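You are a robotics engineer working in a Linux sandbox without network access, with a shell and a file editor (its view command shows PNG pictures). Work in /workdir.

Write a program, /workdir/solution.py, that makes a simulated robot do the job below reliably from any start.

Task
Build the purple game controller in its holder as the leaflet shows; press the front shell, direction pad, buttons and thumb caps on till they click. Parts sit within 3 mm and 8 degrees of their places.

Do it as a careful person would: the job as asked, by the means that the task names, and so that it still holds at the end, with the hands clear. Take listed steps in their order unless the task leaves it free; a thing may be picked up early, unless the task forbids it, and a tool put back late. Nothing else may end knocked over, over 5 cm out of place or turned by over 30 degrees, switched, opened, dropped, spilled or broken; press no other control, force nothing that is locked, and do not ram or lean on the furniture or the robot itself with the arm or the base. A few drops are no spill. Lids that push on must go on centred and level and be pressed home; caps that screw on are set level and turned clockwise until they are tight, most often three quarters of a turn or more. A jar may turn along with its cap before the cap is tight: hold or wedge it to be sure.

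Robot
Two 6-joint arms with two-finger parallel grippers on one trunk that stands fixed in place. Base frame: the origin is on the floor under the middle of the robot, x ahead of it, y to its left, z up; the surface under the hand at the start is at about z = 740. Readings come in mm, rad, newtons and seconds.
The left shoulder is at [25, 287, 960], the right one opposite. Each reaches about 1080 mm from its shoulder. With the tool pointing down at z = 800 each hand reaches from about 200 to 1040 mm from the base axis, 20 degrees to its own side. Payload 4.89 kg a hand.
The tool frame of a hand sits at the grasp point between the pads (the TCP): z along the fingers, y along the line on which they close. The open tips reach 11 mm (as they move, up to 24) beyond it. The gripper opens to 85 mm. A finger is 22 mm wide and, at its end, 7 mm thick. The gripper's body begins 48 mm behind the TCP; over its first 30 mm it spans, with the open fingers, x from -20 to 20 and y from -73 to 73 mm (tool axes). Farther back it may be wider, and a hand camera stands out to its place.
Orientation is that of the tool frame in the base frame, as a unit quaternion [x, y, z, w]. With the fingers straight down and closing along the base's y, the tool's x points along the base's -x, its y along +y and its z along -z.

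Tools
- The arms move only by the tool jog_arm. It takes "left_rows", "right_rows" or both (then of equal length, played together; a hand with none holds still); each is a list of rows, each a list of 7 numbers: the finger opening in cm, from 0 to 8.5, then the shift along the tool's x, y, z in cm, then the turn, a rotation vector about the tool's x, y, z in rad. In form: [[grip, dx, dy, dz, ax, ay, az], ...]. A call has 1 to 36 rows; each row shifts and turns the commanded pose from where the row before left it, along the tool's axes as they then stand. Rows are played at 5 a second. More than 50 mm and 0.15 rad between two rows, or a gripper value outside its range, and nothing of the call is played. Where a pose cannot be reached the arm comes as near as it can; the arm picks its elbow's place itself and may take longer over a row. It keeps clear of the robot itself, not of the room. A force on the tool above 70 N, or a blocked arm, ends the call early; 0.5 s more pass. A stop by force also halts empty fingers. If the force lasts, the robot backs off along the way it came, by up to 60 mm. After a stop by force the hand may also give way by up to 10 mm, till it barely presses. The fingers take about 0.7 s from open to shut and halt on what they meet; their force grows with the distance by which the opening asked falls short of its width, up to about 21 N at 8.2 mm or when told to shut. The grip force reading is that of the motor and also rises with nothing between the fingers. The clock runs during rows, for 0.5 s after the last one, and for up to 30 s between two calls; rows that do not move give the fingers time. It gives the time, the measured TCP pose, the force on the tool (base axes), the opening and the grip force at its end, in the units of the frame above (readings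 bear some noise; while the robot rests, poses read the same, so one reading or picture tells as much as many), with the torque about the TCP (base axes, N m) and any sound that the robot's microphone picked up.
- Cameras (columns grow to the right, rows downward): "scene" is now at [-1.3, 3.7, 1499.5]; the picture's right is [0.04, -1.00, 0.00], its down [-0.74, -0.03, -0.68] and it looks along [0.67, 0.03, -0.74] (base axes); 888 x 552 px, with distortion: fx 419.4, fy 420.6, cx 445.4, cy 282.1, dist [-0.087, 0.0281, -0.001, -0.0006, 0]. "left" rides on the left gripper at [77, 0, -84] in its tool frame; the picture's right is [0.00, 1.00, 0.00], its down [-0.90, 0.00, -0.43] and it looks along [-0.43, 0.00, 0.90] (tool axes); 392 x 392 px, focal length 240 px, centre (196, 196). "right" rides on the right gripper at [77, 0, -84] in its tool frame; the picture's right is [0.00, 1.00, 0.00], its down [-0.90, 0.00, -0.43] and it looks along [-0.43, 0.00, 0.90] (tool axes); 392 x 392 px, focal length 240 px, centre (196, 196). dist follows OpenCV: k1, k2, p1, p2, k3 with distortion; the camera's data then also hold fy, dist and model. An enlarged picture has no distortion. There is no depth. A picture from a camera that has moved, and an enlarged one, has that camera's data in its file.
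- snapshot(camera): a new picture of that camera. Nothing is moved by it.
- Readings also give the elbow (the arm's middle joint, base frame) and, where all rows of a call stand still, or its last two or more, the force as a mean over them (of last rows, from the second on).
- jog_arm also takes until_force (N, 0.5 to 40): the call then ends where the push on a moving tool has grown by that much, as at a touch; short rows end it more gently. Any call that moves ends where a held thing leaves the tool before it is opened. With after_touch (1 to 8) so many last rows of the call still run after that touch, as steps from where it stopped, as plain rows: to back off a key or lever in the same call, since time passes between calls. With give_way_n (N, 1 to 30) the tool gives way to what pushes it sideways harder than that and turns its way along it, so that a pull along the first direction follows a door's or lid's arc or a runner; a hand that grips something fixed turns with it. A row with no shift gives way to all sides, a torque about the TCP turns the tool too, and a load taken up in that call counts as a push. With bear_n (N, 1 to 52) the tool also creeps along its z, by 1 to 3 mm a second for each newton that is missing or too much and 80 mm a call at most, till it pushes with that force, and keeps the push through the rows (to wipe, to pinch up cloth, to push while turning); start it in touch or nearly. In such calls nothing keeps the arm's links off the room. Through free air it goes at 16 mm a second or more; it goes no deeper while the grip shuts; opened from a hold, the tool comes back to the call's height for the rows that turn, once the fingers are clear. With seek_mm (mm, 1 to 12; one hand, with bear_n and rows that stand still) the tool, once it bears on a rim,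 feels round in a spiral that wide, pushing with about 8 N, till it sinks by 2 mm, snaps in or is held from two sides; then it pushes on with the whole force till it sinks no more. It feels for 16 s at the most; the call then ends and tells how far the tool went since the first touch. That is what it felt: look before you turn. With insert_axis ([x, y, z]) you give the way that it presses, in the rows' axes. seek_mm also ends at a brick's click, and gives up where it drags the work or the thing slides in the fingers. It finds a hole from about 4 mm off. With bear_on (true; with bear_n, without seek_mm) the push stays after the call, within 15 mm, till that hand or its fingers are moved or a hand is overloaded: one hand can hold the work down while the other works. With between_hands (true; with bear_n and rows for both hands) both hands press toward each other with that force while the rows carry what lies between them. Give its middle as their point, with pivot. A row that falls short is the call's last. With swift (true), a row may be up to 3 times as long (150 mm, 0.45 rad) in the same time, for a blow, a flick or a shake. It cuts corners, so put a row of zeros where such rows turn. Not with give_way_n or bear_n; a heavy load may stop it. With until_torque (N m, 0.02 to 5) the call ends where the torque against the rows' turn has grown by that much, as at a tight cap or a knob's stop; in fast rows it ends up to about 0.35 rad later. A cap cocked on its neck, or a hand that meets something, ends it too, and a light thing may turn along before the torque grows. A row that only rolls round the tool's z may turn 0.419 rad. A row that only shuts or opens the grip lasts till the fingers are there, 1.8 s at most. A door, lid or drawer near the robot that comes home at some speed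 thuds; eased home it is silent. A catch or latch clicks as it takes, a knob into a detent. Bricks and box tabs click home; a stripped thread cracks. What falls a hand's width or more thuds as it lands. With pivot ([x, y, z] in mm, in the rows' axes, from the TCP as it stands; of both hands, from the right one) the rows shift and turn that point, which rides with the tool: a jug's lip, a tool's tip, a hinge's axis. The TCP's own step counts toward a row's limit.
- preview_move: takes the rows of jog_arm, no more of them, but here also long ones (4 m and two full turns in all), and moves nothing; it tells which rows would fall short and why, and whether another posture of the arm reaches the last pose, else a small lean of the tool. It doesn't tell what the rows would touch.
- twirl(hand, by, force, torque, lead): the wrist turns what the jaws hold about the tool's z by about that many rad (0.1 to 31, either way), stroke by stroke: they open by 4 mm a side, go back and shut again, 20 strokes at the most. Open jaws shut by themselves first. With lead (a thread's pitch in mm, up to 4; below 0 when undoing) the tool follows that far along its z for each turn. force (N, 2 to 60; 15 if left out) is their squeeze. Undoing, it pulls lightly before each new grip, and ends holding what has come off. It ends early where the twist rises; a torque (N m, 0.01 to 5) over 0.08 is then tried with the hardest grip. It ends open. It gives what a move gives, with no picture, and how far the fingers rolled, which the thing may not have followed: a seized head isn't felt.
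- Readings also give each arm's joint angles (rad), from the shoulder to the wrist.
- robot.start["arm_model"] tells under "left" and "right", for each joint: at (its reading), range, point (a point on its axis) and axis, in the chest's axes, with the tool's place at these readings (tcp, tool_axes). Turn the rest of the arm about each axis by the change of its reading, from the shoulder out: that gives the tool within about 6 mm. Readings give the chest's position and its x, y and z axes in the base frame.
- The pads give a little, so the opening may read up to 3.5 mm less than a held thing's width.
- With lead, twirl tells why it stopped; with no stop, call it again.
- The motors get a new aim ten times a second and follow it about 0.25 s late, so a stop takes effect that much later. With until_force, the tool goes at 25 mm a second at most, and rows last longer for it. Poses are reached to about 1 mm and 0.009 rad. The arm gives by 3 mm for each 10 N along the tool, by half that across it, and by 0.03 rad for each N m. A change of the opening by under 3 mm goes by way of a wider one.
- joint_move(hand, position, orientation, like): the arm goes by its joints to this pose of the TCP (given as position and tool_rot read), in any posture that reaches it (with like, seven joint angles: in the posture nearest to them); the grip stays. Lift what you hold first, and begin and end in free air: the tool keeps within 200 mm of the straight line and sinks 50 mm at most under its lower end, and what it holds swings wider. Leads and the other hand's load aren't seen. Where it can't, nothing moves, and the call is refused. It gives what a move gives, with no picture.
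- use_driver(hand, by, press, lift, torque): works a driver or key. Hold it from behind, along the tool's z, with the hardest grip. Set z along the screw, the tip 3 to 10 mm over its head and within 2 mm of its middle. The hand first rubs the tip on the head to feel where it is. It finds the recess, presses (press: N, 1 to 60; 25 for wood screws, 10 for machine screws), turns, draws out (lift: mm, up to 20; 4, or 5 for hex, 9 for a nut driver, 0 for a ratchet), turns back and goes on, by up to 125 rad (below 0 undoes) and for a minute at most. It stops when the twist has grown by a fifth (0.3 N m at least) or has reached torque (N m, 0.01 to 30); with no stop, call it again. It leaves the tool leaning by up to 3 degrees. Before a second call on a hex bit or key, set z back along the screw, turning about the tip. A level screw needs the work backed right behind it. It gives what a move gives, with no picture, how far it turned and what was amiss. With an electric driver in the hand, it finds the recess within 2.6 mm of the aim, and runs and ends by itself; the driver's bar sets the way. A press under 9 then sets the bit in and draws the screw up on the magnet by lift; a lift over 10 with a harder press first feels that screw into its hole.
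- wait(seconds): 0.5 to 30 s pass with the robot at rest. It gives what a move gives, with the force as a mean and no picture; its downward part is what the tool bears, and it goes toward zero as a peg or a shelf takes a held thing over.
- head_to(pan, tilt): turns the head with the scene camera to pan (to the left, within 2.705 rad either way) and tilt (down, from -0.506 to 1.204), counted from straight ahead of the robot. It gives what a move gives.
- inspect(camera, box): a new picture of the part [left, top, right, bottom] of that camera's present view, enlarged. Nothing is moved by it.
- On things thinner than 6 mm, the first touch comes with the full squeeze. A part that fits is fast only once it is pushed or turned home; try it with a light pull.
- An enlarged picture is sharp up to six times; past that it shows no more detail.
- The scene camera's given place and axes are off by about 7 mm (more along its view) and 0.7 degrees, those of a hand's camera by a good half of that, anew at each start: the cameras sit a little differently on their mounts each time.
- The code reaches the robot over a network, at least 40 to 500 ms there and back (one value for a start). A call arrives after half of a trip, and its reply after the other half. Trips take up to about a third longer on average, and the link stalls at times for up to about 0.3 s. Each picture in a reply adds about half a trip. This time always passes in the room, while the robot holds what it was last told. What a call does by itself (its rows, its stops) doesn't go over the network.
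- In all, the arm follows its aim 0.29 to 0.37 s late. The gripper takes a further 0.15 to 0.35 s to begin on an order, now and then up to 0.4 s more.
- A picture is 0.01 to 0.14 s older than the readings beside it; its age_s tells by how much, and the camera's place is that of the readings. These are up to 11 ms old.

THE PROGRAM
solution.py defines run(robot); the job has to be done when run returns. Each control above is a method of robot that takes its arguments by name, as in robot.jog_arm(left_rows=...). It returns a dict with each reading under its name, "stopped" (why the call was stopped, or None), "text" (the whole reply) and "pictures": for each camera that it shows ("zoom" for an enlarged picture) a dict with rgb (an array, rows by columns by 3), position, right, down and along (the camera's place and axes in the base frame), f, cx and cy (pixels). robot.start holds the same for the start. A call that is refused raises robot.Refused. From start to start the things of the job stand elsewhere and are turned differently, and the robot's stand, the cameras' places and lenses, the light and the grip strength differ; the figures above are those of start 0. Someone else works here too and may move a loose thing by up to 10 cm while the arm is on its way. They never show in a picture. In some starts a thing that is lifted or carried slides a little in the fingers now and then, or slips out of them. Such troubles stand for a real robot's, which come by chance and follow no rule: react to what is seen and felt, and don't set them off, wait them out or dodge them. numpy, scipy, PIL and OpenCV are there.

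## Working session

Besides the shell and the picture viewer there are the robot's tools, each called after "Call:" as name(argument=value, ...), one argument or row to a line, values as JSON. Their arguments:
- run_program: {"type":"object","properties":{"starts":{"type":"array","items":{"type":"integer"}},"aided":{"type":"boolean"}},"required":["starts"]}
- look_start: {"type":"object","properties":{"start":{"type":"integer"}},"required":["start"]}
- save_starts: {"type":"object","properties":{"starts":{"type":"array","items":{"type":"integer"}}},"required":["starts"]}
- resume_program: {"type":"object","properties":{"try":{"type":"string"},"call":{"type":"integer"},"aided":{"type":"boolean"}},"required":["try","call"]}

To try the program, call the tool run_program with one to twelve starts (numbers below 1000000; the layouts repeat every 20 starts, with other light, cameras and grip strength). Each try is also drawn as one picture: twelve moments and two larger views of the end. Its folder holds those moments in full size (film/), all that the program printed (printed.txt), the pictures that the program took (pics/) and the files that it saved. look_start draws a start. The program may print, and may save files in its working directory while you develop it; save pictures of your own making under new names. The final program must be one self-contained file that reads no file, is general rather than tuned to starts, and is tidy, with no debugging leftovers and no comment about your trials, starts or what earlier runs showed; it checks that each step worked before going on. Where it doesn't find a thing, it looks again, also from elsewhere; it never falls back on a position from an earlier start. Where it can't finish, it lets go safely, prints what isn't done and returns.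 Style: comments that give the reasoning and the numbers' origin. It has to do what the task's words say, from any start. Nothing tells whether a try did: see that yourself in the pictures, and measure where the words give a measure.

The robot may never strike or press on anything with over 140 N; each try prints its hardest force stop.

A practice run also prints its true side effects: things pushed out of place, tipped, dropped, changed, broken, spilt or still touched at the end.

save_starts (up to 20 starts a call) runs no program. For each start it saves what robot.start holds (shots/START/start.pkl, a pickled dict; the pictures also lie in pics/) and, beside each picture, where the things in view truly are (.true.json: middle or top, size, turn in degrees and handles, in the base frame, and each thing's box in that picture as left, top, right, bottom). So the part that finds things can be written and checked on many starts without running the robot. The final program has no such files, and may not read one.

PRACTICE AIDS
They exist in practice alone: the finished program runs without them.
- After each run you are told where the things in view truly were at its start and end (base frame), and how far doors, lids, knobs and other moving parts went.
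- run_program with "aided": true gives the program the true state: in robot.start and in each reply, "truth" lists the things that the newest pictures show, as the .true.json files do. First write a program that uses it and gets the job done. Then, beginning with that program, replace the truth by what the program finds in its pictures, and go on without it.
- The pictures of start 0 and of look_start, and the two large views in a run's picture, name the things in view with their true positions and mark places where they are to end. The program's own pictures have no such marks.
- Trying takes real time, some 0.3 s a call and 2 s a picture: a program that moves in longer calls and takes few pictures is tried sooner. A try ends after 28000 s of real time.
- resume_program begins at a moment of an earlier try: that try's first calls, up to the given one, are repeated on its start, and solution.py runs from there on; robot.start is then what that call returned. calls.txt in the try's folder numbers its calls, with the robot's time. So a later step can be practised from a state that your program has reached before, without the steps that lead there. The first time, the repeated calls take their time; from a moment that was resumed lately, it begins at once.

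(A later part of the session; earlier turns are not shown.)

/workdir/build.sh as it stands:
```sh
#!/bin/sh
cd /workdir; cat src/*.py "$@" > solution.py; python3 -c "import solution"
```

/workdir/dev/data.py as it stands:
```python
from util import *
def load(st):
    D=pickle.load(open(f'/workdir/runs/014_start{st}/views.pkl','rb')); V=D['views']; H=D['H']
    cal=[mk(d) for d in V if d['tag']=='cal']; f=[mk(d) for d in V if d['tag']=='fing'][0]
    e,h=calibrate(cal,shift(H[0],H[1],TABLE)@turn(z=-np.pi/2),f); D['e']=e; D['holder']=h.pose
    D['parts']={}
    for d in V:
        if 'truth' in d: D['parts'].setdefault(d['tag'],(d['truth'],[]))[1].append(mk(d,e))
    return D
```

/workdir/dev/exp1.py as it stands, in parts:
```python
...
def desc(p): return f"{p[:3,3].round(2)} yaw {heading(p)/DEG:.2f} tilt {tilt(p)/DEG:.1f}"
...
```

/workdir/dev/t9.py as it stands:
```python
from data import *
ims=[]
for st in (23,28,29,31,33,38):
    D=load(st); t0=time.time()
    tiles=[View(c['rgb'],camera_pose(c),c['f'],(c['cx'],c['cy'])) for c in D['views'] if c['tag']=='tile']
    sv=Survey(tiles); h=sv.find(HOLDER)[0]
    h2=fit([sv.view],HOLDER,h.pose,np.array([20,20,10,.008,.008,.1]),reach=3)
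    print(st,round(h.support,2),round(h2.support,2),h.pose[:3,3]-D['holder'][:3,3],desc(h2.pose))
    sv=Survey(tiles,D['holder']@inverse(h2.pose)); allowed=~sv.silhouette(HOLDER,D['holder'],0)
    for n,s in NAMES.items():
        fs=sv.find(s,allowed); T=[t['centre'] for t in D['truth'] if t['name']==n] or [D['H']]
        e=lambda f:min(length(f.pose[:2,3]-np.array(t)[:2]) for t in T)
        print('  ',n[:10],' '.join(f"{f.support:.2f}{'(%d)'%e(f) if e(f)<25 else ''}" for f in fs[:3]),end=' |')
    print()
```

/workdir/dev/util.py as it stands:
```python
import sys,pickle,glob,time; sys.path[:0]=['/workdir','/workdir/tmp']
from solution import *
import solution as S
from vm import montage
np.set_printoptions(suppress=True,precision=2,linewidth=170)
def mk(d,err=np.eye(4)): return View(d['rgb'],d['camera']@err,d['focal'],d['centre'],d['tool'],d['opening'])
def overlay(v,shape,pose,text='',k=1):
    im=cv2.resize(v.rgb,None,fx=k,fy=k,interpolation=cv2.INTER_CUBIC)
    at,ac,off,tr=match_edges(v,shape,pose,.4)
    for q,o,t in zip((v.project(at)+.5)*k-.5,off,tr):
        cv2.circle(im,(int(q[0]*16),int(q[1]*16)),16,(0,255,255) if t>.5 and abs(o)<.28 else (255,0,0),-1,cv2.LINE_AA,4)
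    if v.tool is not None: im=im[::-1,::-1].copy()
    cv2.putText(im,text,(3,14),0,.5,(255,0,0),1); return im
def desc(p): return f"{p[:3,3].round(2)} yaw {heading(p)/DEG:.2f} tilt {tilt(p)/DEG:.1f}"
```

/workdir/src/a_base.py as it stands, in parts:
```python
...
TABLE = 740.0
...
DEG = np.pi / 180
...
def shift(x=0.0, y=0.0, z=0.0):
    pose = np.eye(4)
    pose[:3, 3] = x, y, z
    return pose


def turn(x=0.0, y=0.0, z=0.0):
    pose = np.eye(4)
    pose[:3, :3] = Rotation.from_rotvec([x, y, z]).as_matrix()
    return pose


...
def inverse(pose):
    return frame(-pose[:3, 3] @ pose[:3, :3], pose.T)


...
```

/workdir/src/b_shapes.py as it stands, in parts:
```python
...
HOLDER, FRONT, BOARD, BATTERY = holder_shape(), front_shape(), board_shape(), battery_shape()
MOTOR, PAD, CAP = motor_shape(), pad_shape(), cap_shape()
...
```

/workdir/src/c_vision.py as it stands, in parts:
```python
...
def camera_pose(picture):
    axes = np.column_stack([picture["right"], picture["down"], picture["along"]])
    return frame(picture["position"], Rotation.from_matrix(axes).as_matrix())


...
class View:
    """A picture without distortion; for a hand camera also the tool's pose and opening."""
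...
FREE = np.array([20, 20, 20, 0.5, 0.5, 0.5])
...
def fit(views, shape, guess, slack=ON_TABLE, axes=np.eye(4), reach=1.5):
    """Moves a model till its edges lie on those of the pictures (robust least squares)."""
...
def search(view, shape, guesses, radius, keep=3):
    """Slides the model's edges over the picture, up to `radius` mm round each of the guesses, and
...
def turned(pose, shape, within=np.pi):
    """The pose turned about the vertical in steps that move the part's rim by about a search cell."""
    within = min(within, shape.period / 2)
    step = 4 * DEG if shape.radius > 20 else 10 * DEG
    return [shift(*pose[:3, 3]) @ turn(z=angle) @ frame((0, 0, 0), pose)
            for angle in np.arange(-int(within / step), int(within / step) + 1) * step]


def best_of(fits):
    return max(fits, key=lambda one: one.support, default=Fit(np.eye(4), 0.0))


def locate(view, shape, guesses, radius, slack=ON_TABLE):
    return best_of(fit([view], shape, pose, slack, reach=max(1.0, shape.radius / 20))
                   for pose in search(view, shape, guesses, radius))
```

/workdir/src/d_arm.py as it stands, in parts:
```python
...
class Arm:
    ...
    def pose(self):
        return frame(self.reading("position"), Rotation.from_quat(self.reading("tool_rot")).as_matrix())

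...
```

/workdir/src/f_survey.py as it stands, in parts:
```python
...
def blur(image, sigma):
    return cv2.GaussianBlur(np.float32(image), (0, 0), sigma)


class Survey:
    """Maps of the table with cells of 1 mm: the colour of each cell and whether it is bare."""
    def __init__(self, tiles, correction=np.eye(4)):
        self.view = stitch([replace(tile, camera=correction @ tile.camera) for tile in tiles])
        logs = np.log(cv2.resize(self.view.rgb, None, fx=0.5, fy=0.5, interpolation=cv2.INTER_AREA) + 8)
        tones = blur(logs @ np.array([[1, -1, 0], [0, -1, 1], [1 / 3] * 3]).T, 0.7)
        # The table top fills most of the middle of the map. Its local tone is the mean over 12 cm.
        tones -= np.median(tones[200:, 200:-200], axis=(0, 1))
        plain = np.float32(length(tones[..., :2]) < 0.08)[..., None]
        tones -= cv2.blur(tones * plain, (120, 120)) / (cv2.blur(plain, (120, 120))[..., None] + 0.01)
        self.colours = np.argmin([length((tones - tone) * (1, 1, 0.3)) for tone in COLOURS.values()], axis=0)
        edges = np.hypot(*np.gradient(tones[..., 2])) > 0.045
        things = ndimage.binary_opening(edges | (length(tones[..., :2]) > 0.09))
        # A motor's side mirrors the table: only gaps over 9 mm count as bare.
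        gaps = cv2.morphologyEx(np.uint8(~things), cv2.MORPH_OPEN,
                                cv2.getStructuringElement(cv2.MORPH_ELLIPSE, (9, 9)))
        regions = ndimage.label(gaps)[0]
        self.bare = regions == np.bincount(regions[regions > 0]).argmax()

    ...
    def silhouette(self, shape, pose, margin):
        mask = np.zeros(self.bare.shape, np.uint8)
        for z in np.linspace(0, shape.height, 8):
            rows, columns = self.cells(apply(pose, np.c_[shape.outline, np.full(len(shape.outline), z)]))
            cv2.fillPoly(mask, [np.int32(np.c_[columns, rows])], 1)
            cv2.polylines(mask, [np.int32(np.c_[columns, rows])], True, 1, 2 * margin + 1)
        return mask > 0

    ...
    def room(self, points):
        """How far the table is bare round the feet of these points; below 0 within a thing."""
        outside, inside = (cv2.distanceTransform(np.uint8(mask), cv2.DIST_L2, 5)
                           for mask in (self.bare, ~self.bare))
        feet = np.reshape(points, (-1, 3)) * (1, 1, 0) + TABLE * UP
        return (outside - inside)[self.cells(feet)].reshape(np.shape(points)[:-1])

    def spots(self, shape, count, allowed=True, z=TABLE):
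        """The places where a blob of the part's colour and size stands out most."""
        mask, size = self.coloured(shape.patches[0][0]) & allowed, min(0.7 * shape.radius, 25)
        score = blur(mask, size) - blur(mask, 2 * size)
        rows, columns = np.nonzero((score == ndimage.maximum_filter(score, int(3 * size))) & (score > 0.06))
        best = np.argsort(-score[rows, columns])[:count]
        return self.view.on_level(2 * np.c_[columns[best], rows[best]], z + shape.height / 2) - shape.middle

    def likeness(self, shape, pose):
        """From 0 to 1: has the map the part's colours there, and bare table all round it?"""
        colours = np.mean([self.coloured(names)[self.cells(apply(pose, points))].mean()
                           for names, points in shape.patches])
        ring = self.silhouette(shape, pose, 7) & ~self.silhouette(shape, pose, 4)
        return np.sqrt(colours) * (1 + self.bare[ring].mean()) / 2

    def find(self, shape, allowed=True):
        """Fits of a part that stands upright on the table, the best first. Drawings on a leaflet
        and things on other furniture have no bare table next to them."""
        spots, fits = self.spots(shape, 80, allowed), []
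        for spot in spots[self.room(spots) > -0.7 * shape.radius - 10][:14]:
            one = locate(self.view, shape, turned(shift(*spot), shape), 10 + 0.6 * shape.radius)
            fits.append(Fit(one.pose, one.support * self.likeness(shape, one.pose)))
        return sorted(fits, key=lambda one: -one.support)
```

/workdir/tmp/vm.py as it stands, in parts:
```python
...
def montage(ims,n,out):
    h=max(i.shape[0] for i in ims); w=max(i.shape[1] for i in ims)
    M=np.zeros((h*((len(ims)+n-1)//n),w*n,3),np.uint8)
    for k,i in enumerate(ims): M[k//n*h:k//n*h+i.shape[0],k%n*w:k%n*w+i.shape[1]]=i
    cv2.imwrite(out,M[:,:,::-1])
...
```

```bash
cd /workdir && python3 - <<'E'
s=open('src/f_survey.py').read()
s=s.replace("score = blur(mask, size) - blur(mask, 2 * size)","score = blur(mask, size) - 1.25 * blur(mask, 2 * size)       # a straight border gives none")
s=s.replace("(score > 0.06)","(score > 0.04)").replace("self.spots(shape, 80, allowed)","self.spots(shape, 50, allowed)")
open('src/f_survey.py','w').write(s)
E
./build.sh dev/collect.py; cd dev; python3 t9.py | cut -c1-50 | grep rumble
cat > t10.py <<'E'
from data import *
def propped(view,shape,guess,radius):
    gs=[]
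    for a in (-16,-8,0,8,16):
        for b in (-7,0,7):
            for z in (0,7,14) if a==b==0 else (8,):
                g=guess@shift(z=z)@turn(a*DEG,b*DEG); gs+=turned(g,shape,5*DEG)
    fs=[fit([view],shape,p,FREE,reach=4) for p in search(view,shape,gs,radius,6)]
    return best_of(fit([view],shape,f.pose,FREE,reach=1.5) for f in fs)
ims=[]
for st in (23,28,29,31,33,38):
    D=load(st); t,vs=D['parts']['stick board']; P=shift(*np.add(t['centre'][:2],(6,2)),TABLE)@turn(z=(t['yaw']+3)*DEG)
    print(st,t['centre'],t['yaw'],t['tilt'],t['foot_top_z'])
    for v in vs:
        t0=time.time(); f=propped(v,BOARD,P,20); print('  ',desc(f.pose),round(f.support,2),round(time.time()-t0,1))
        if v is vs[1]: ims.append(overlay(v,BOARD,f.pose))
montage(ims,3,'/workdir/tmp/m.png')
E
python3 t10.py
```

```text
   rumble mot 0.80(1) 0.79(1) 0.54 |   battery pa 
   rumble mot 0.74(1) 0.69(0) 0.53 |   battery pa 
   rumble mot 0.84(1) 0.82(1) 0.77(0) |   battery 
   rumble mot 0.88(0) 0.88(0) 0.69(0) |   battery 
   rumble mot 0.85(1) 0.85(1) 0.83(1) |   battery 
   rumble mot 0.64(1) 0.52 0.48 |   battery pa 0.7
23 [553.0, -132.0, 758.0] 15.0 8 [740.0, 776.0]
   [ 551.35 -132.35  747.61] yaw 15.37 tilt 8.0 0.94 0.2
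   [ 551.38 -132.49  747.82] yaw 15.32 tilt 8.1 0.97 0.2
   [ 551.39 -132.51  747.45] yaw 15.23 tilt 7.9 0.89 0.2
28 [539.0, -232.0, 758.0] 66.0 8 [740.0, 775.0]
   [ 540.14 -230.39  747.41] yaw 65.96 tilt 7.8 0.97 0.2
   [ 540.26 -230.65  747.47] yaw 65.98 tilt 7.8 0.92 0.2
   [ 540.51 -230.69  747.48] yaw 65.99 tilt 8.0 1.0 0.2
29 [485.0, -273.0, 750.0] 32.0 0 [740.0, 760.0]
   [ 485.23 -272.39  740.36] yaw 31.91 tilt 0.7 0.99 0.2
   [ 485.29 -272.68  739.66] yaw 31.77 tilt 0.1 0.99 0.2
   [ 484.82 -273.06  739.57] yaw 31.74 tilt 0.2 0.95 0.2
31 [523.0, 46.0, 758.0] 121.0 9 [740.0, 777.0]
   [522.69  43.79 748.04] yaw 120.44 tilt 8.9 0.97 0.2
   [522.41  44.3  748.42] yaw 120.50 tilt 8.7 0.98 0.2
   [522.71  44.26 748.15] yaw 120.50 tilt 9.3 0.99 0.2
33 [525.0, -34.0, 759.0] 180.0 0 [749.0, 769.0]
   [524.4 -34.3 748.6] yaw 179.46 tilt 0.4 0.96 0.2
   [524.77 -34.37 748.77] yaw 179.39 tilt 0.2 0.96 0.2
   [524.99 -34.52 748.93] yaw 179.35 tilt 0.1 0.97 0.2
38 [682.0, -136.0, 764.0] -44.0 0 [754.0, 774.0]
   [ 681.44 -136.04  753.7 ] yaw -43.62 tilt 0.4 1.0 0.2
   [ 681.35 -136.12  753.51] yaw -43.58 tilt 0.5 0.97 0.2
   [ 681.43 -136.27  753.27] yaw -43.47 tilt 0.3 0.99 0.2
```

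View /workdir/tmp/m.png

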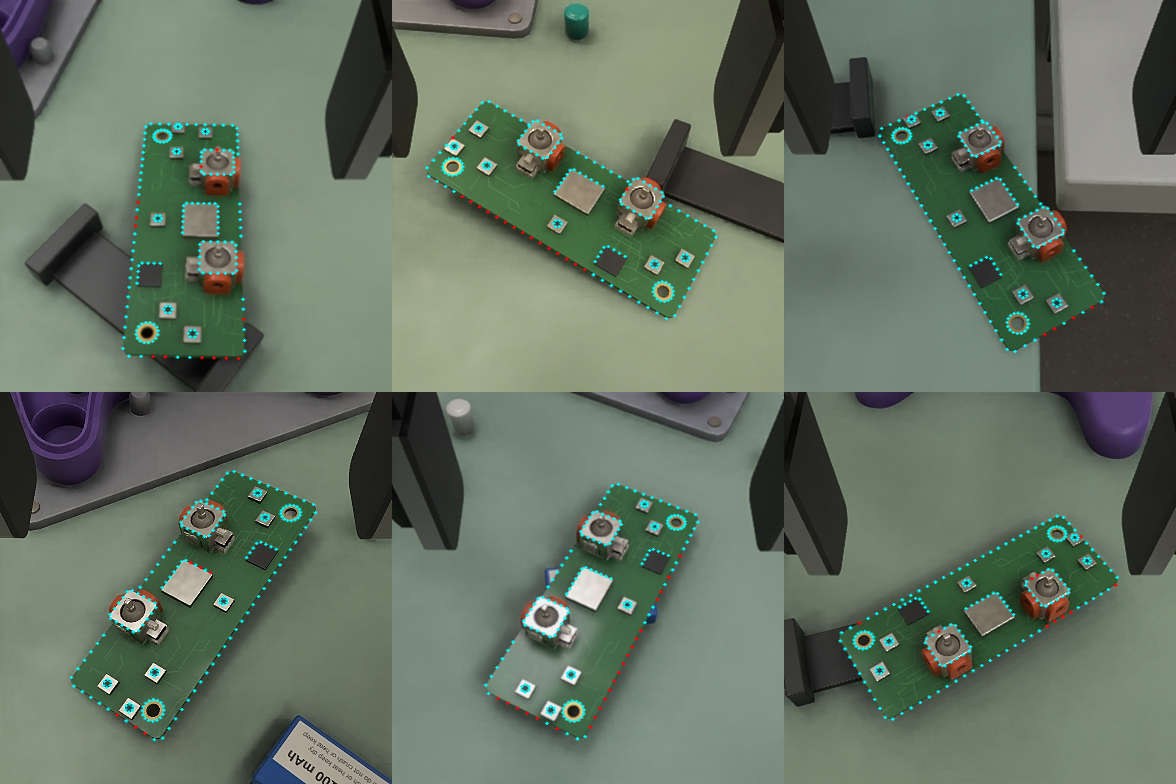

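```bash
cd /workdir/dev && cat > t11.py <<'E'
from data import *
D=load(38)
tiles=[View(c['rgb'],camera_pose(c),c['f'],(c['cx'],c['cy'])) for c in D['views'] if c['tag']=='tile']
sv=Survey(tiles); h=sv.find(HOLDER)[0]
h2=fit([sv.view],HOLDER,h.pose,np.array([20,20,10,.008,.008,.1]),reach=3)
sv=Survey(tiles,D['holder']@inverse(h2.pose)); allowed=~sv.silhouette(HOLDER,D['holder'],0)
sp=sv.spots(MOTOR,50,allowed); print(np.c_[sp[:,:2],sv.room(sp)].round())
P=shift(892,210,740)@turn(z=6*DEG); f=locate(sv.view,MOTOR,turned(P,MOTOR),10); print(f.support,desc(f.pose),sv.likeness(MOTOR,f.pose))
print([(round(f.support,2),f.pose[:2,3].round()) for f in sv.find(MOTOR,allowed)])
E
python3 t11.py
```

```text
[[ 651.  197.   -3.]
 [ 706.  278.  -10.]
 [ 820.  246.  -10.]
 [ 875.  333.    2.]
 [ 852. -136.  -21.]
 [ 854.  -91.  -21.]
 [ 768.  472.  -15.]
 [ 316.  434.  -11.]
 [ 573.  118.   -5.]
 [ 316.  364.   -9.]
 [ 316.   21.  -10.]
 [ 316. -192.  -11.]
 [ 316.  481.   -8.]
 [ 847.  322.    8.]
 [ 316.   76.   -9.]
 [ 316.  301.   -9.]
 [ 316.  293.   -9.]
 [ 316.  292.   -9.]
 [ 316.  291.   -9.]
 [ 316.  164.   -9.]
 [ 316.  163.   -9.]
 [ 316.  162.   -9.]
 [ 316.  161.   -9.]
 [ 316.  160.   -9.]
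 [ 316.  159.   -9.]
 [ 316.  300.   -9.]
 [ 316.  299.   -9.]
 [ 316.  298.   -9.]
 [ 316.  297.   -9.]
 [ 316.  296.   -9.]
 [ 316.  303.   -9.]
 [ 316.  302.   -9.]
 [ 316.  152.   -9.]
 [ 316.  153.   -9.]
 [ 316.  151.   -9.]
 [ 316.  150.   -9.]
 [ 316.  147.   -9.]
 [ 316.  146.   -9.]
 [ 316.  149.   -9.]
 [ 316.  148.   -9.]
 [ 316.  144.   -9.]
 [ 316.  145.   -9.]
 [ 316.  143.   -9.]
 [ 316.  142.   -9.]
 [ 316.  140.   -9.]
 [ 316.  141.   -9.]
 [ 316.  138.   -9.]
 [ 316.  139.   -9.]
 [ 316.  290.   -9.]
 [ 316.  289.   -9.]]
0.8386833330518321 [889.38 210.1  740.  ] yaw 7.81 tilt 0.0 0.6048503185007803
[(np.float64(0.64), array([867., 330.])), (np.float64(0.52), array([699., 275.])), (np.float64(0.48), array([810., 243.])), (np.float64(0.38), array([318., 417.])), (np.float64(0.37), array([579., 121.])), (np.float64(0.33), array([306., 461.])), (np.float64(0.29), array([645., 197.])), (np.float64(0.28), array([315., 352.])), (np.float64(0.26), array([315., 315.])), (np.float64(0.23), array([864., 329.])), (np.float64(0.23), array([316.,  11.])), (np.float64(0.21), array([ 321., -187.])), (np.float64(0.18), array([757., 468.])), (np.float64(0.18), array([317.,  68.]))]
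```

```bash
cd /workdir && python3 - <<'E'
s=open('src/f_survey.py').read()
s=s.replace("""        score = blur(mask, size) - 1.25""","""        mask = cv2.morphologyEx(np.uint8(mask), cv2.MORPH_CLOSE, np.ones((int(shape.height) | 1, 1)))
        score = blur(mask, size) - 1.25""")
s=s.replace("""        edges = np.hypot""","""        self.colours[logs.max(-1) < np.log(9)] = -1         # beyond the pictures' borders
        edges = np.hypot""")
open('src/f_survey.py','w').write(s)
E
./build.sh dev/collect.py; cd dev; python3 t11.py | tail -1 | sed 's/np.float64//g; s/array//g' | cut -c1-200;  python3 t9.py | grep rumble | sed 's/   / /g' | cut -c1-230; cd ..
```

```text
[((0.64), ([867., 330.])), ((0.51), ([889., 210.])), ((0.51), ([699., 275.])), ((0.48), ([810., 243.])), ((0.38), ([318., 417.])), ((0.37), ([579., 121.])), ((0.28), ([645., 197.])), ((0.28), ([315., 
 rumble mot 0.80(1) 0.79(1) 0.54 | battery pa 1.00(0) | stick boar 0.42(7) | purple fro 0.82(0) 0.82(0) | white thum 0.80(0) 0.74(0) 0.47 | direction  0.90(0) 0.29 0.27 | white face 0.73(0) 0.41 0.40 | yellow fac 0.87(1) | pink fa
 rumble mot 0.74(1) 0.69(0) 0.51 | battery pa 0.96(0) | stick boar 0.54(6) | purple fro 0.99(0) 0.99(0) | white thum 0.89(0) 0.79(1) 0.25 | direction  0.95(1) 0.32 0.31 | white face 0.78(0) 0.46 0.42 | yellow fac  | pink face  0.9
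 rumble mot 0.84(1) 0.84(1) 0.77(0) | battery pa 1.00(1) | stick boar 0.77(1) | purple fro 0.94(0) 0.94(0) | white thum 0.75(1) 0.74(1) 0.45 | direction  0.91(0) 0.30 0.25 | white face 0.62(0) 0.41 0.39 | yellow fac 0.83(1) | pink
 rumble mot 0.88(0) 0.88(0) 0.69(0) | battery pa 1.00(0) | stick boar 0.34(6) | purple fro 0.93(1) 0.93(1) | white thum 0.73(0) 0.67(0) 0.38 | direction  0.90(0) 0.24 0.17 | white face 0.42 0.37 0.35 | yellow fac 0.88(0) | pink fa
 rumble mot 0.85(1) 0.85(1) 0.84(1) | battery pa  | stick boar 0.76(6) | purple fro 0.90(1) 0.90(1) | white thum 0.78(0) 0.74(0) 0.38 | direction  0.87(0) 0.30 0.30 | white face 0.74(0) 0.47 0.44 | yellow fac 0.71(0) | pink face  
 rumble mot 0.64(1) 0.51(2) 0.51 | battery pa 0.77(2) | stick boar 0.85(13) | purple fro 0.92(2) 0.92(2) | white thum 0.80(1) 0.77(0) 0.43 | direction  0.87(2) 0.33 0.17 | white face 0.62(1) 0.44 0.43 | yellow fac 0.84(1) | pink f
```

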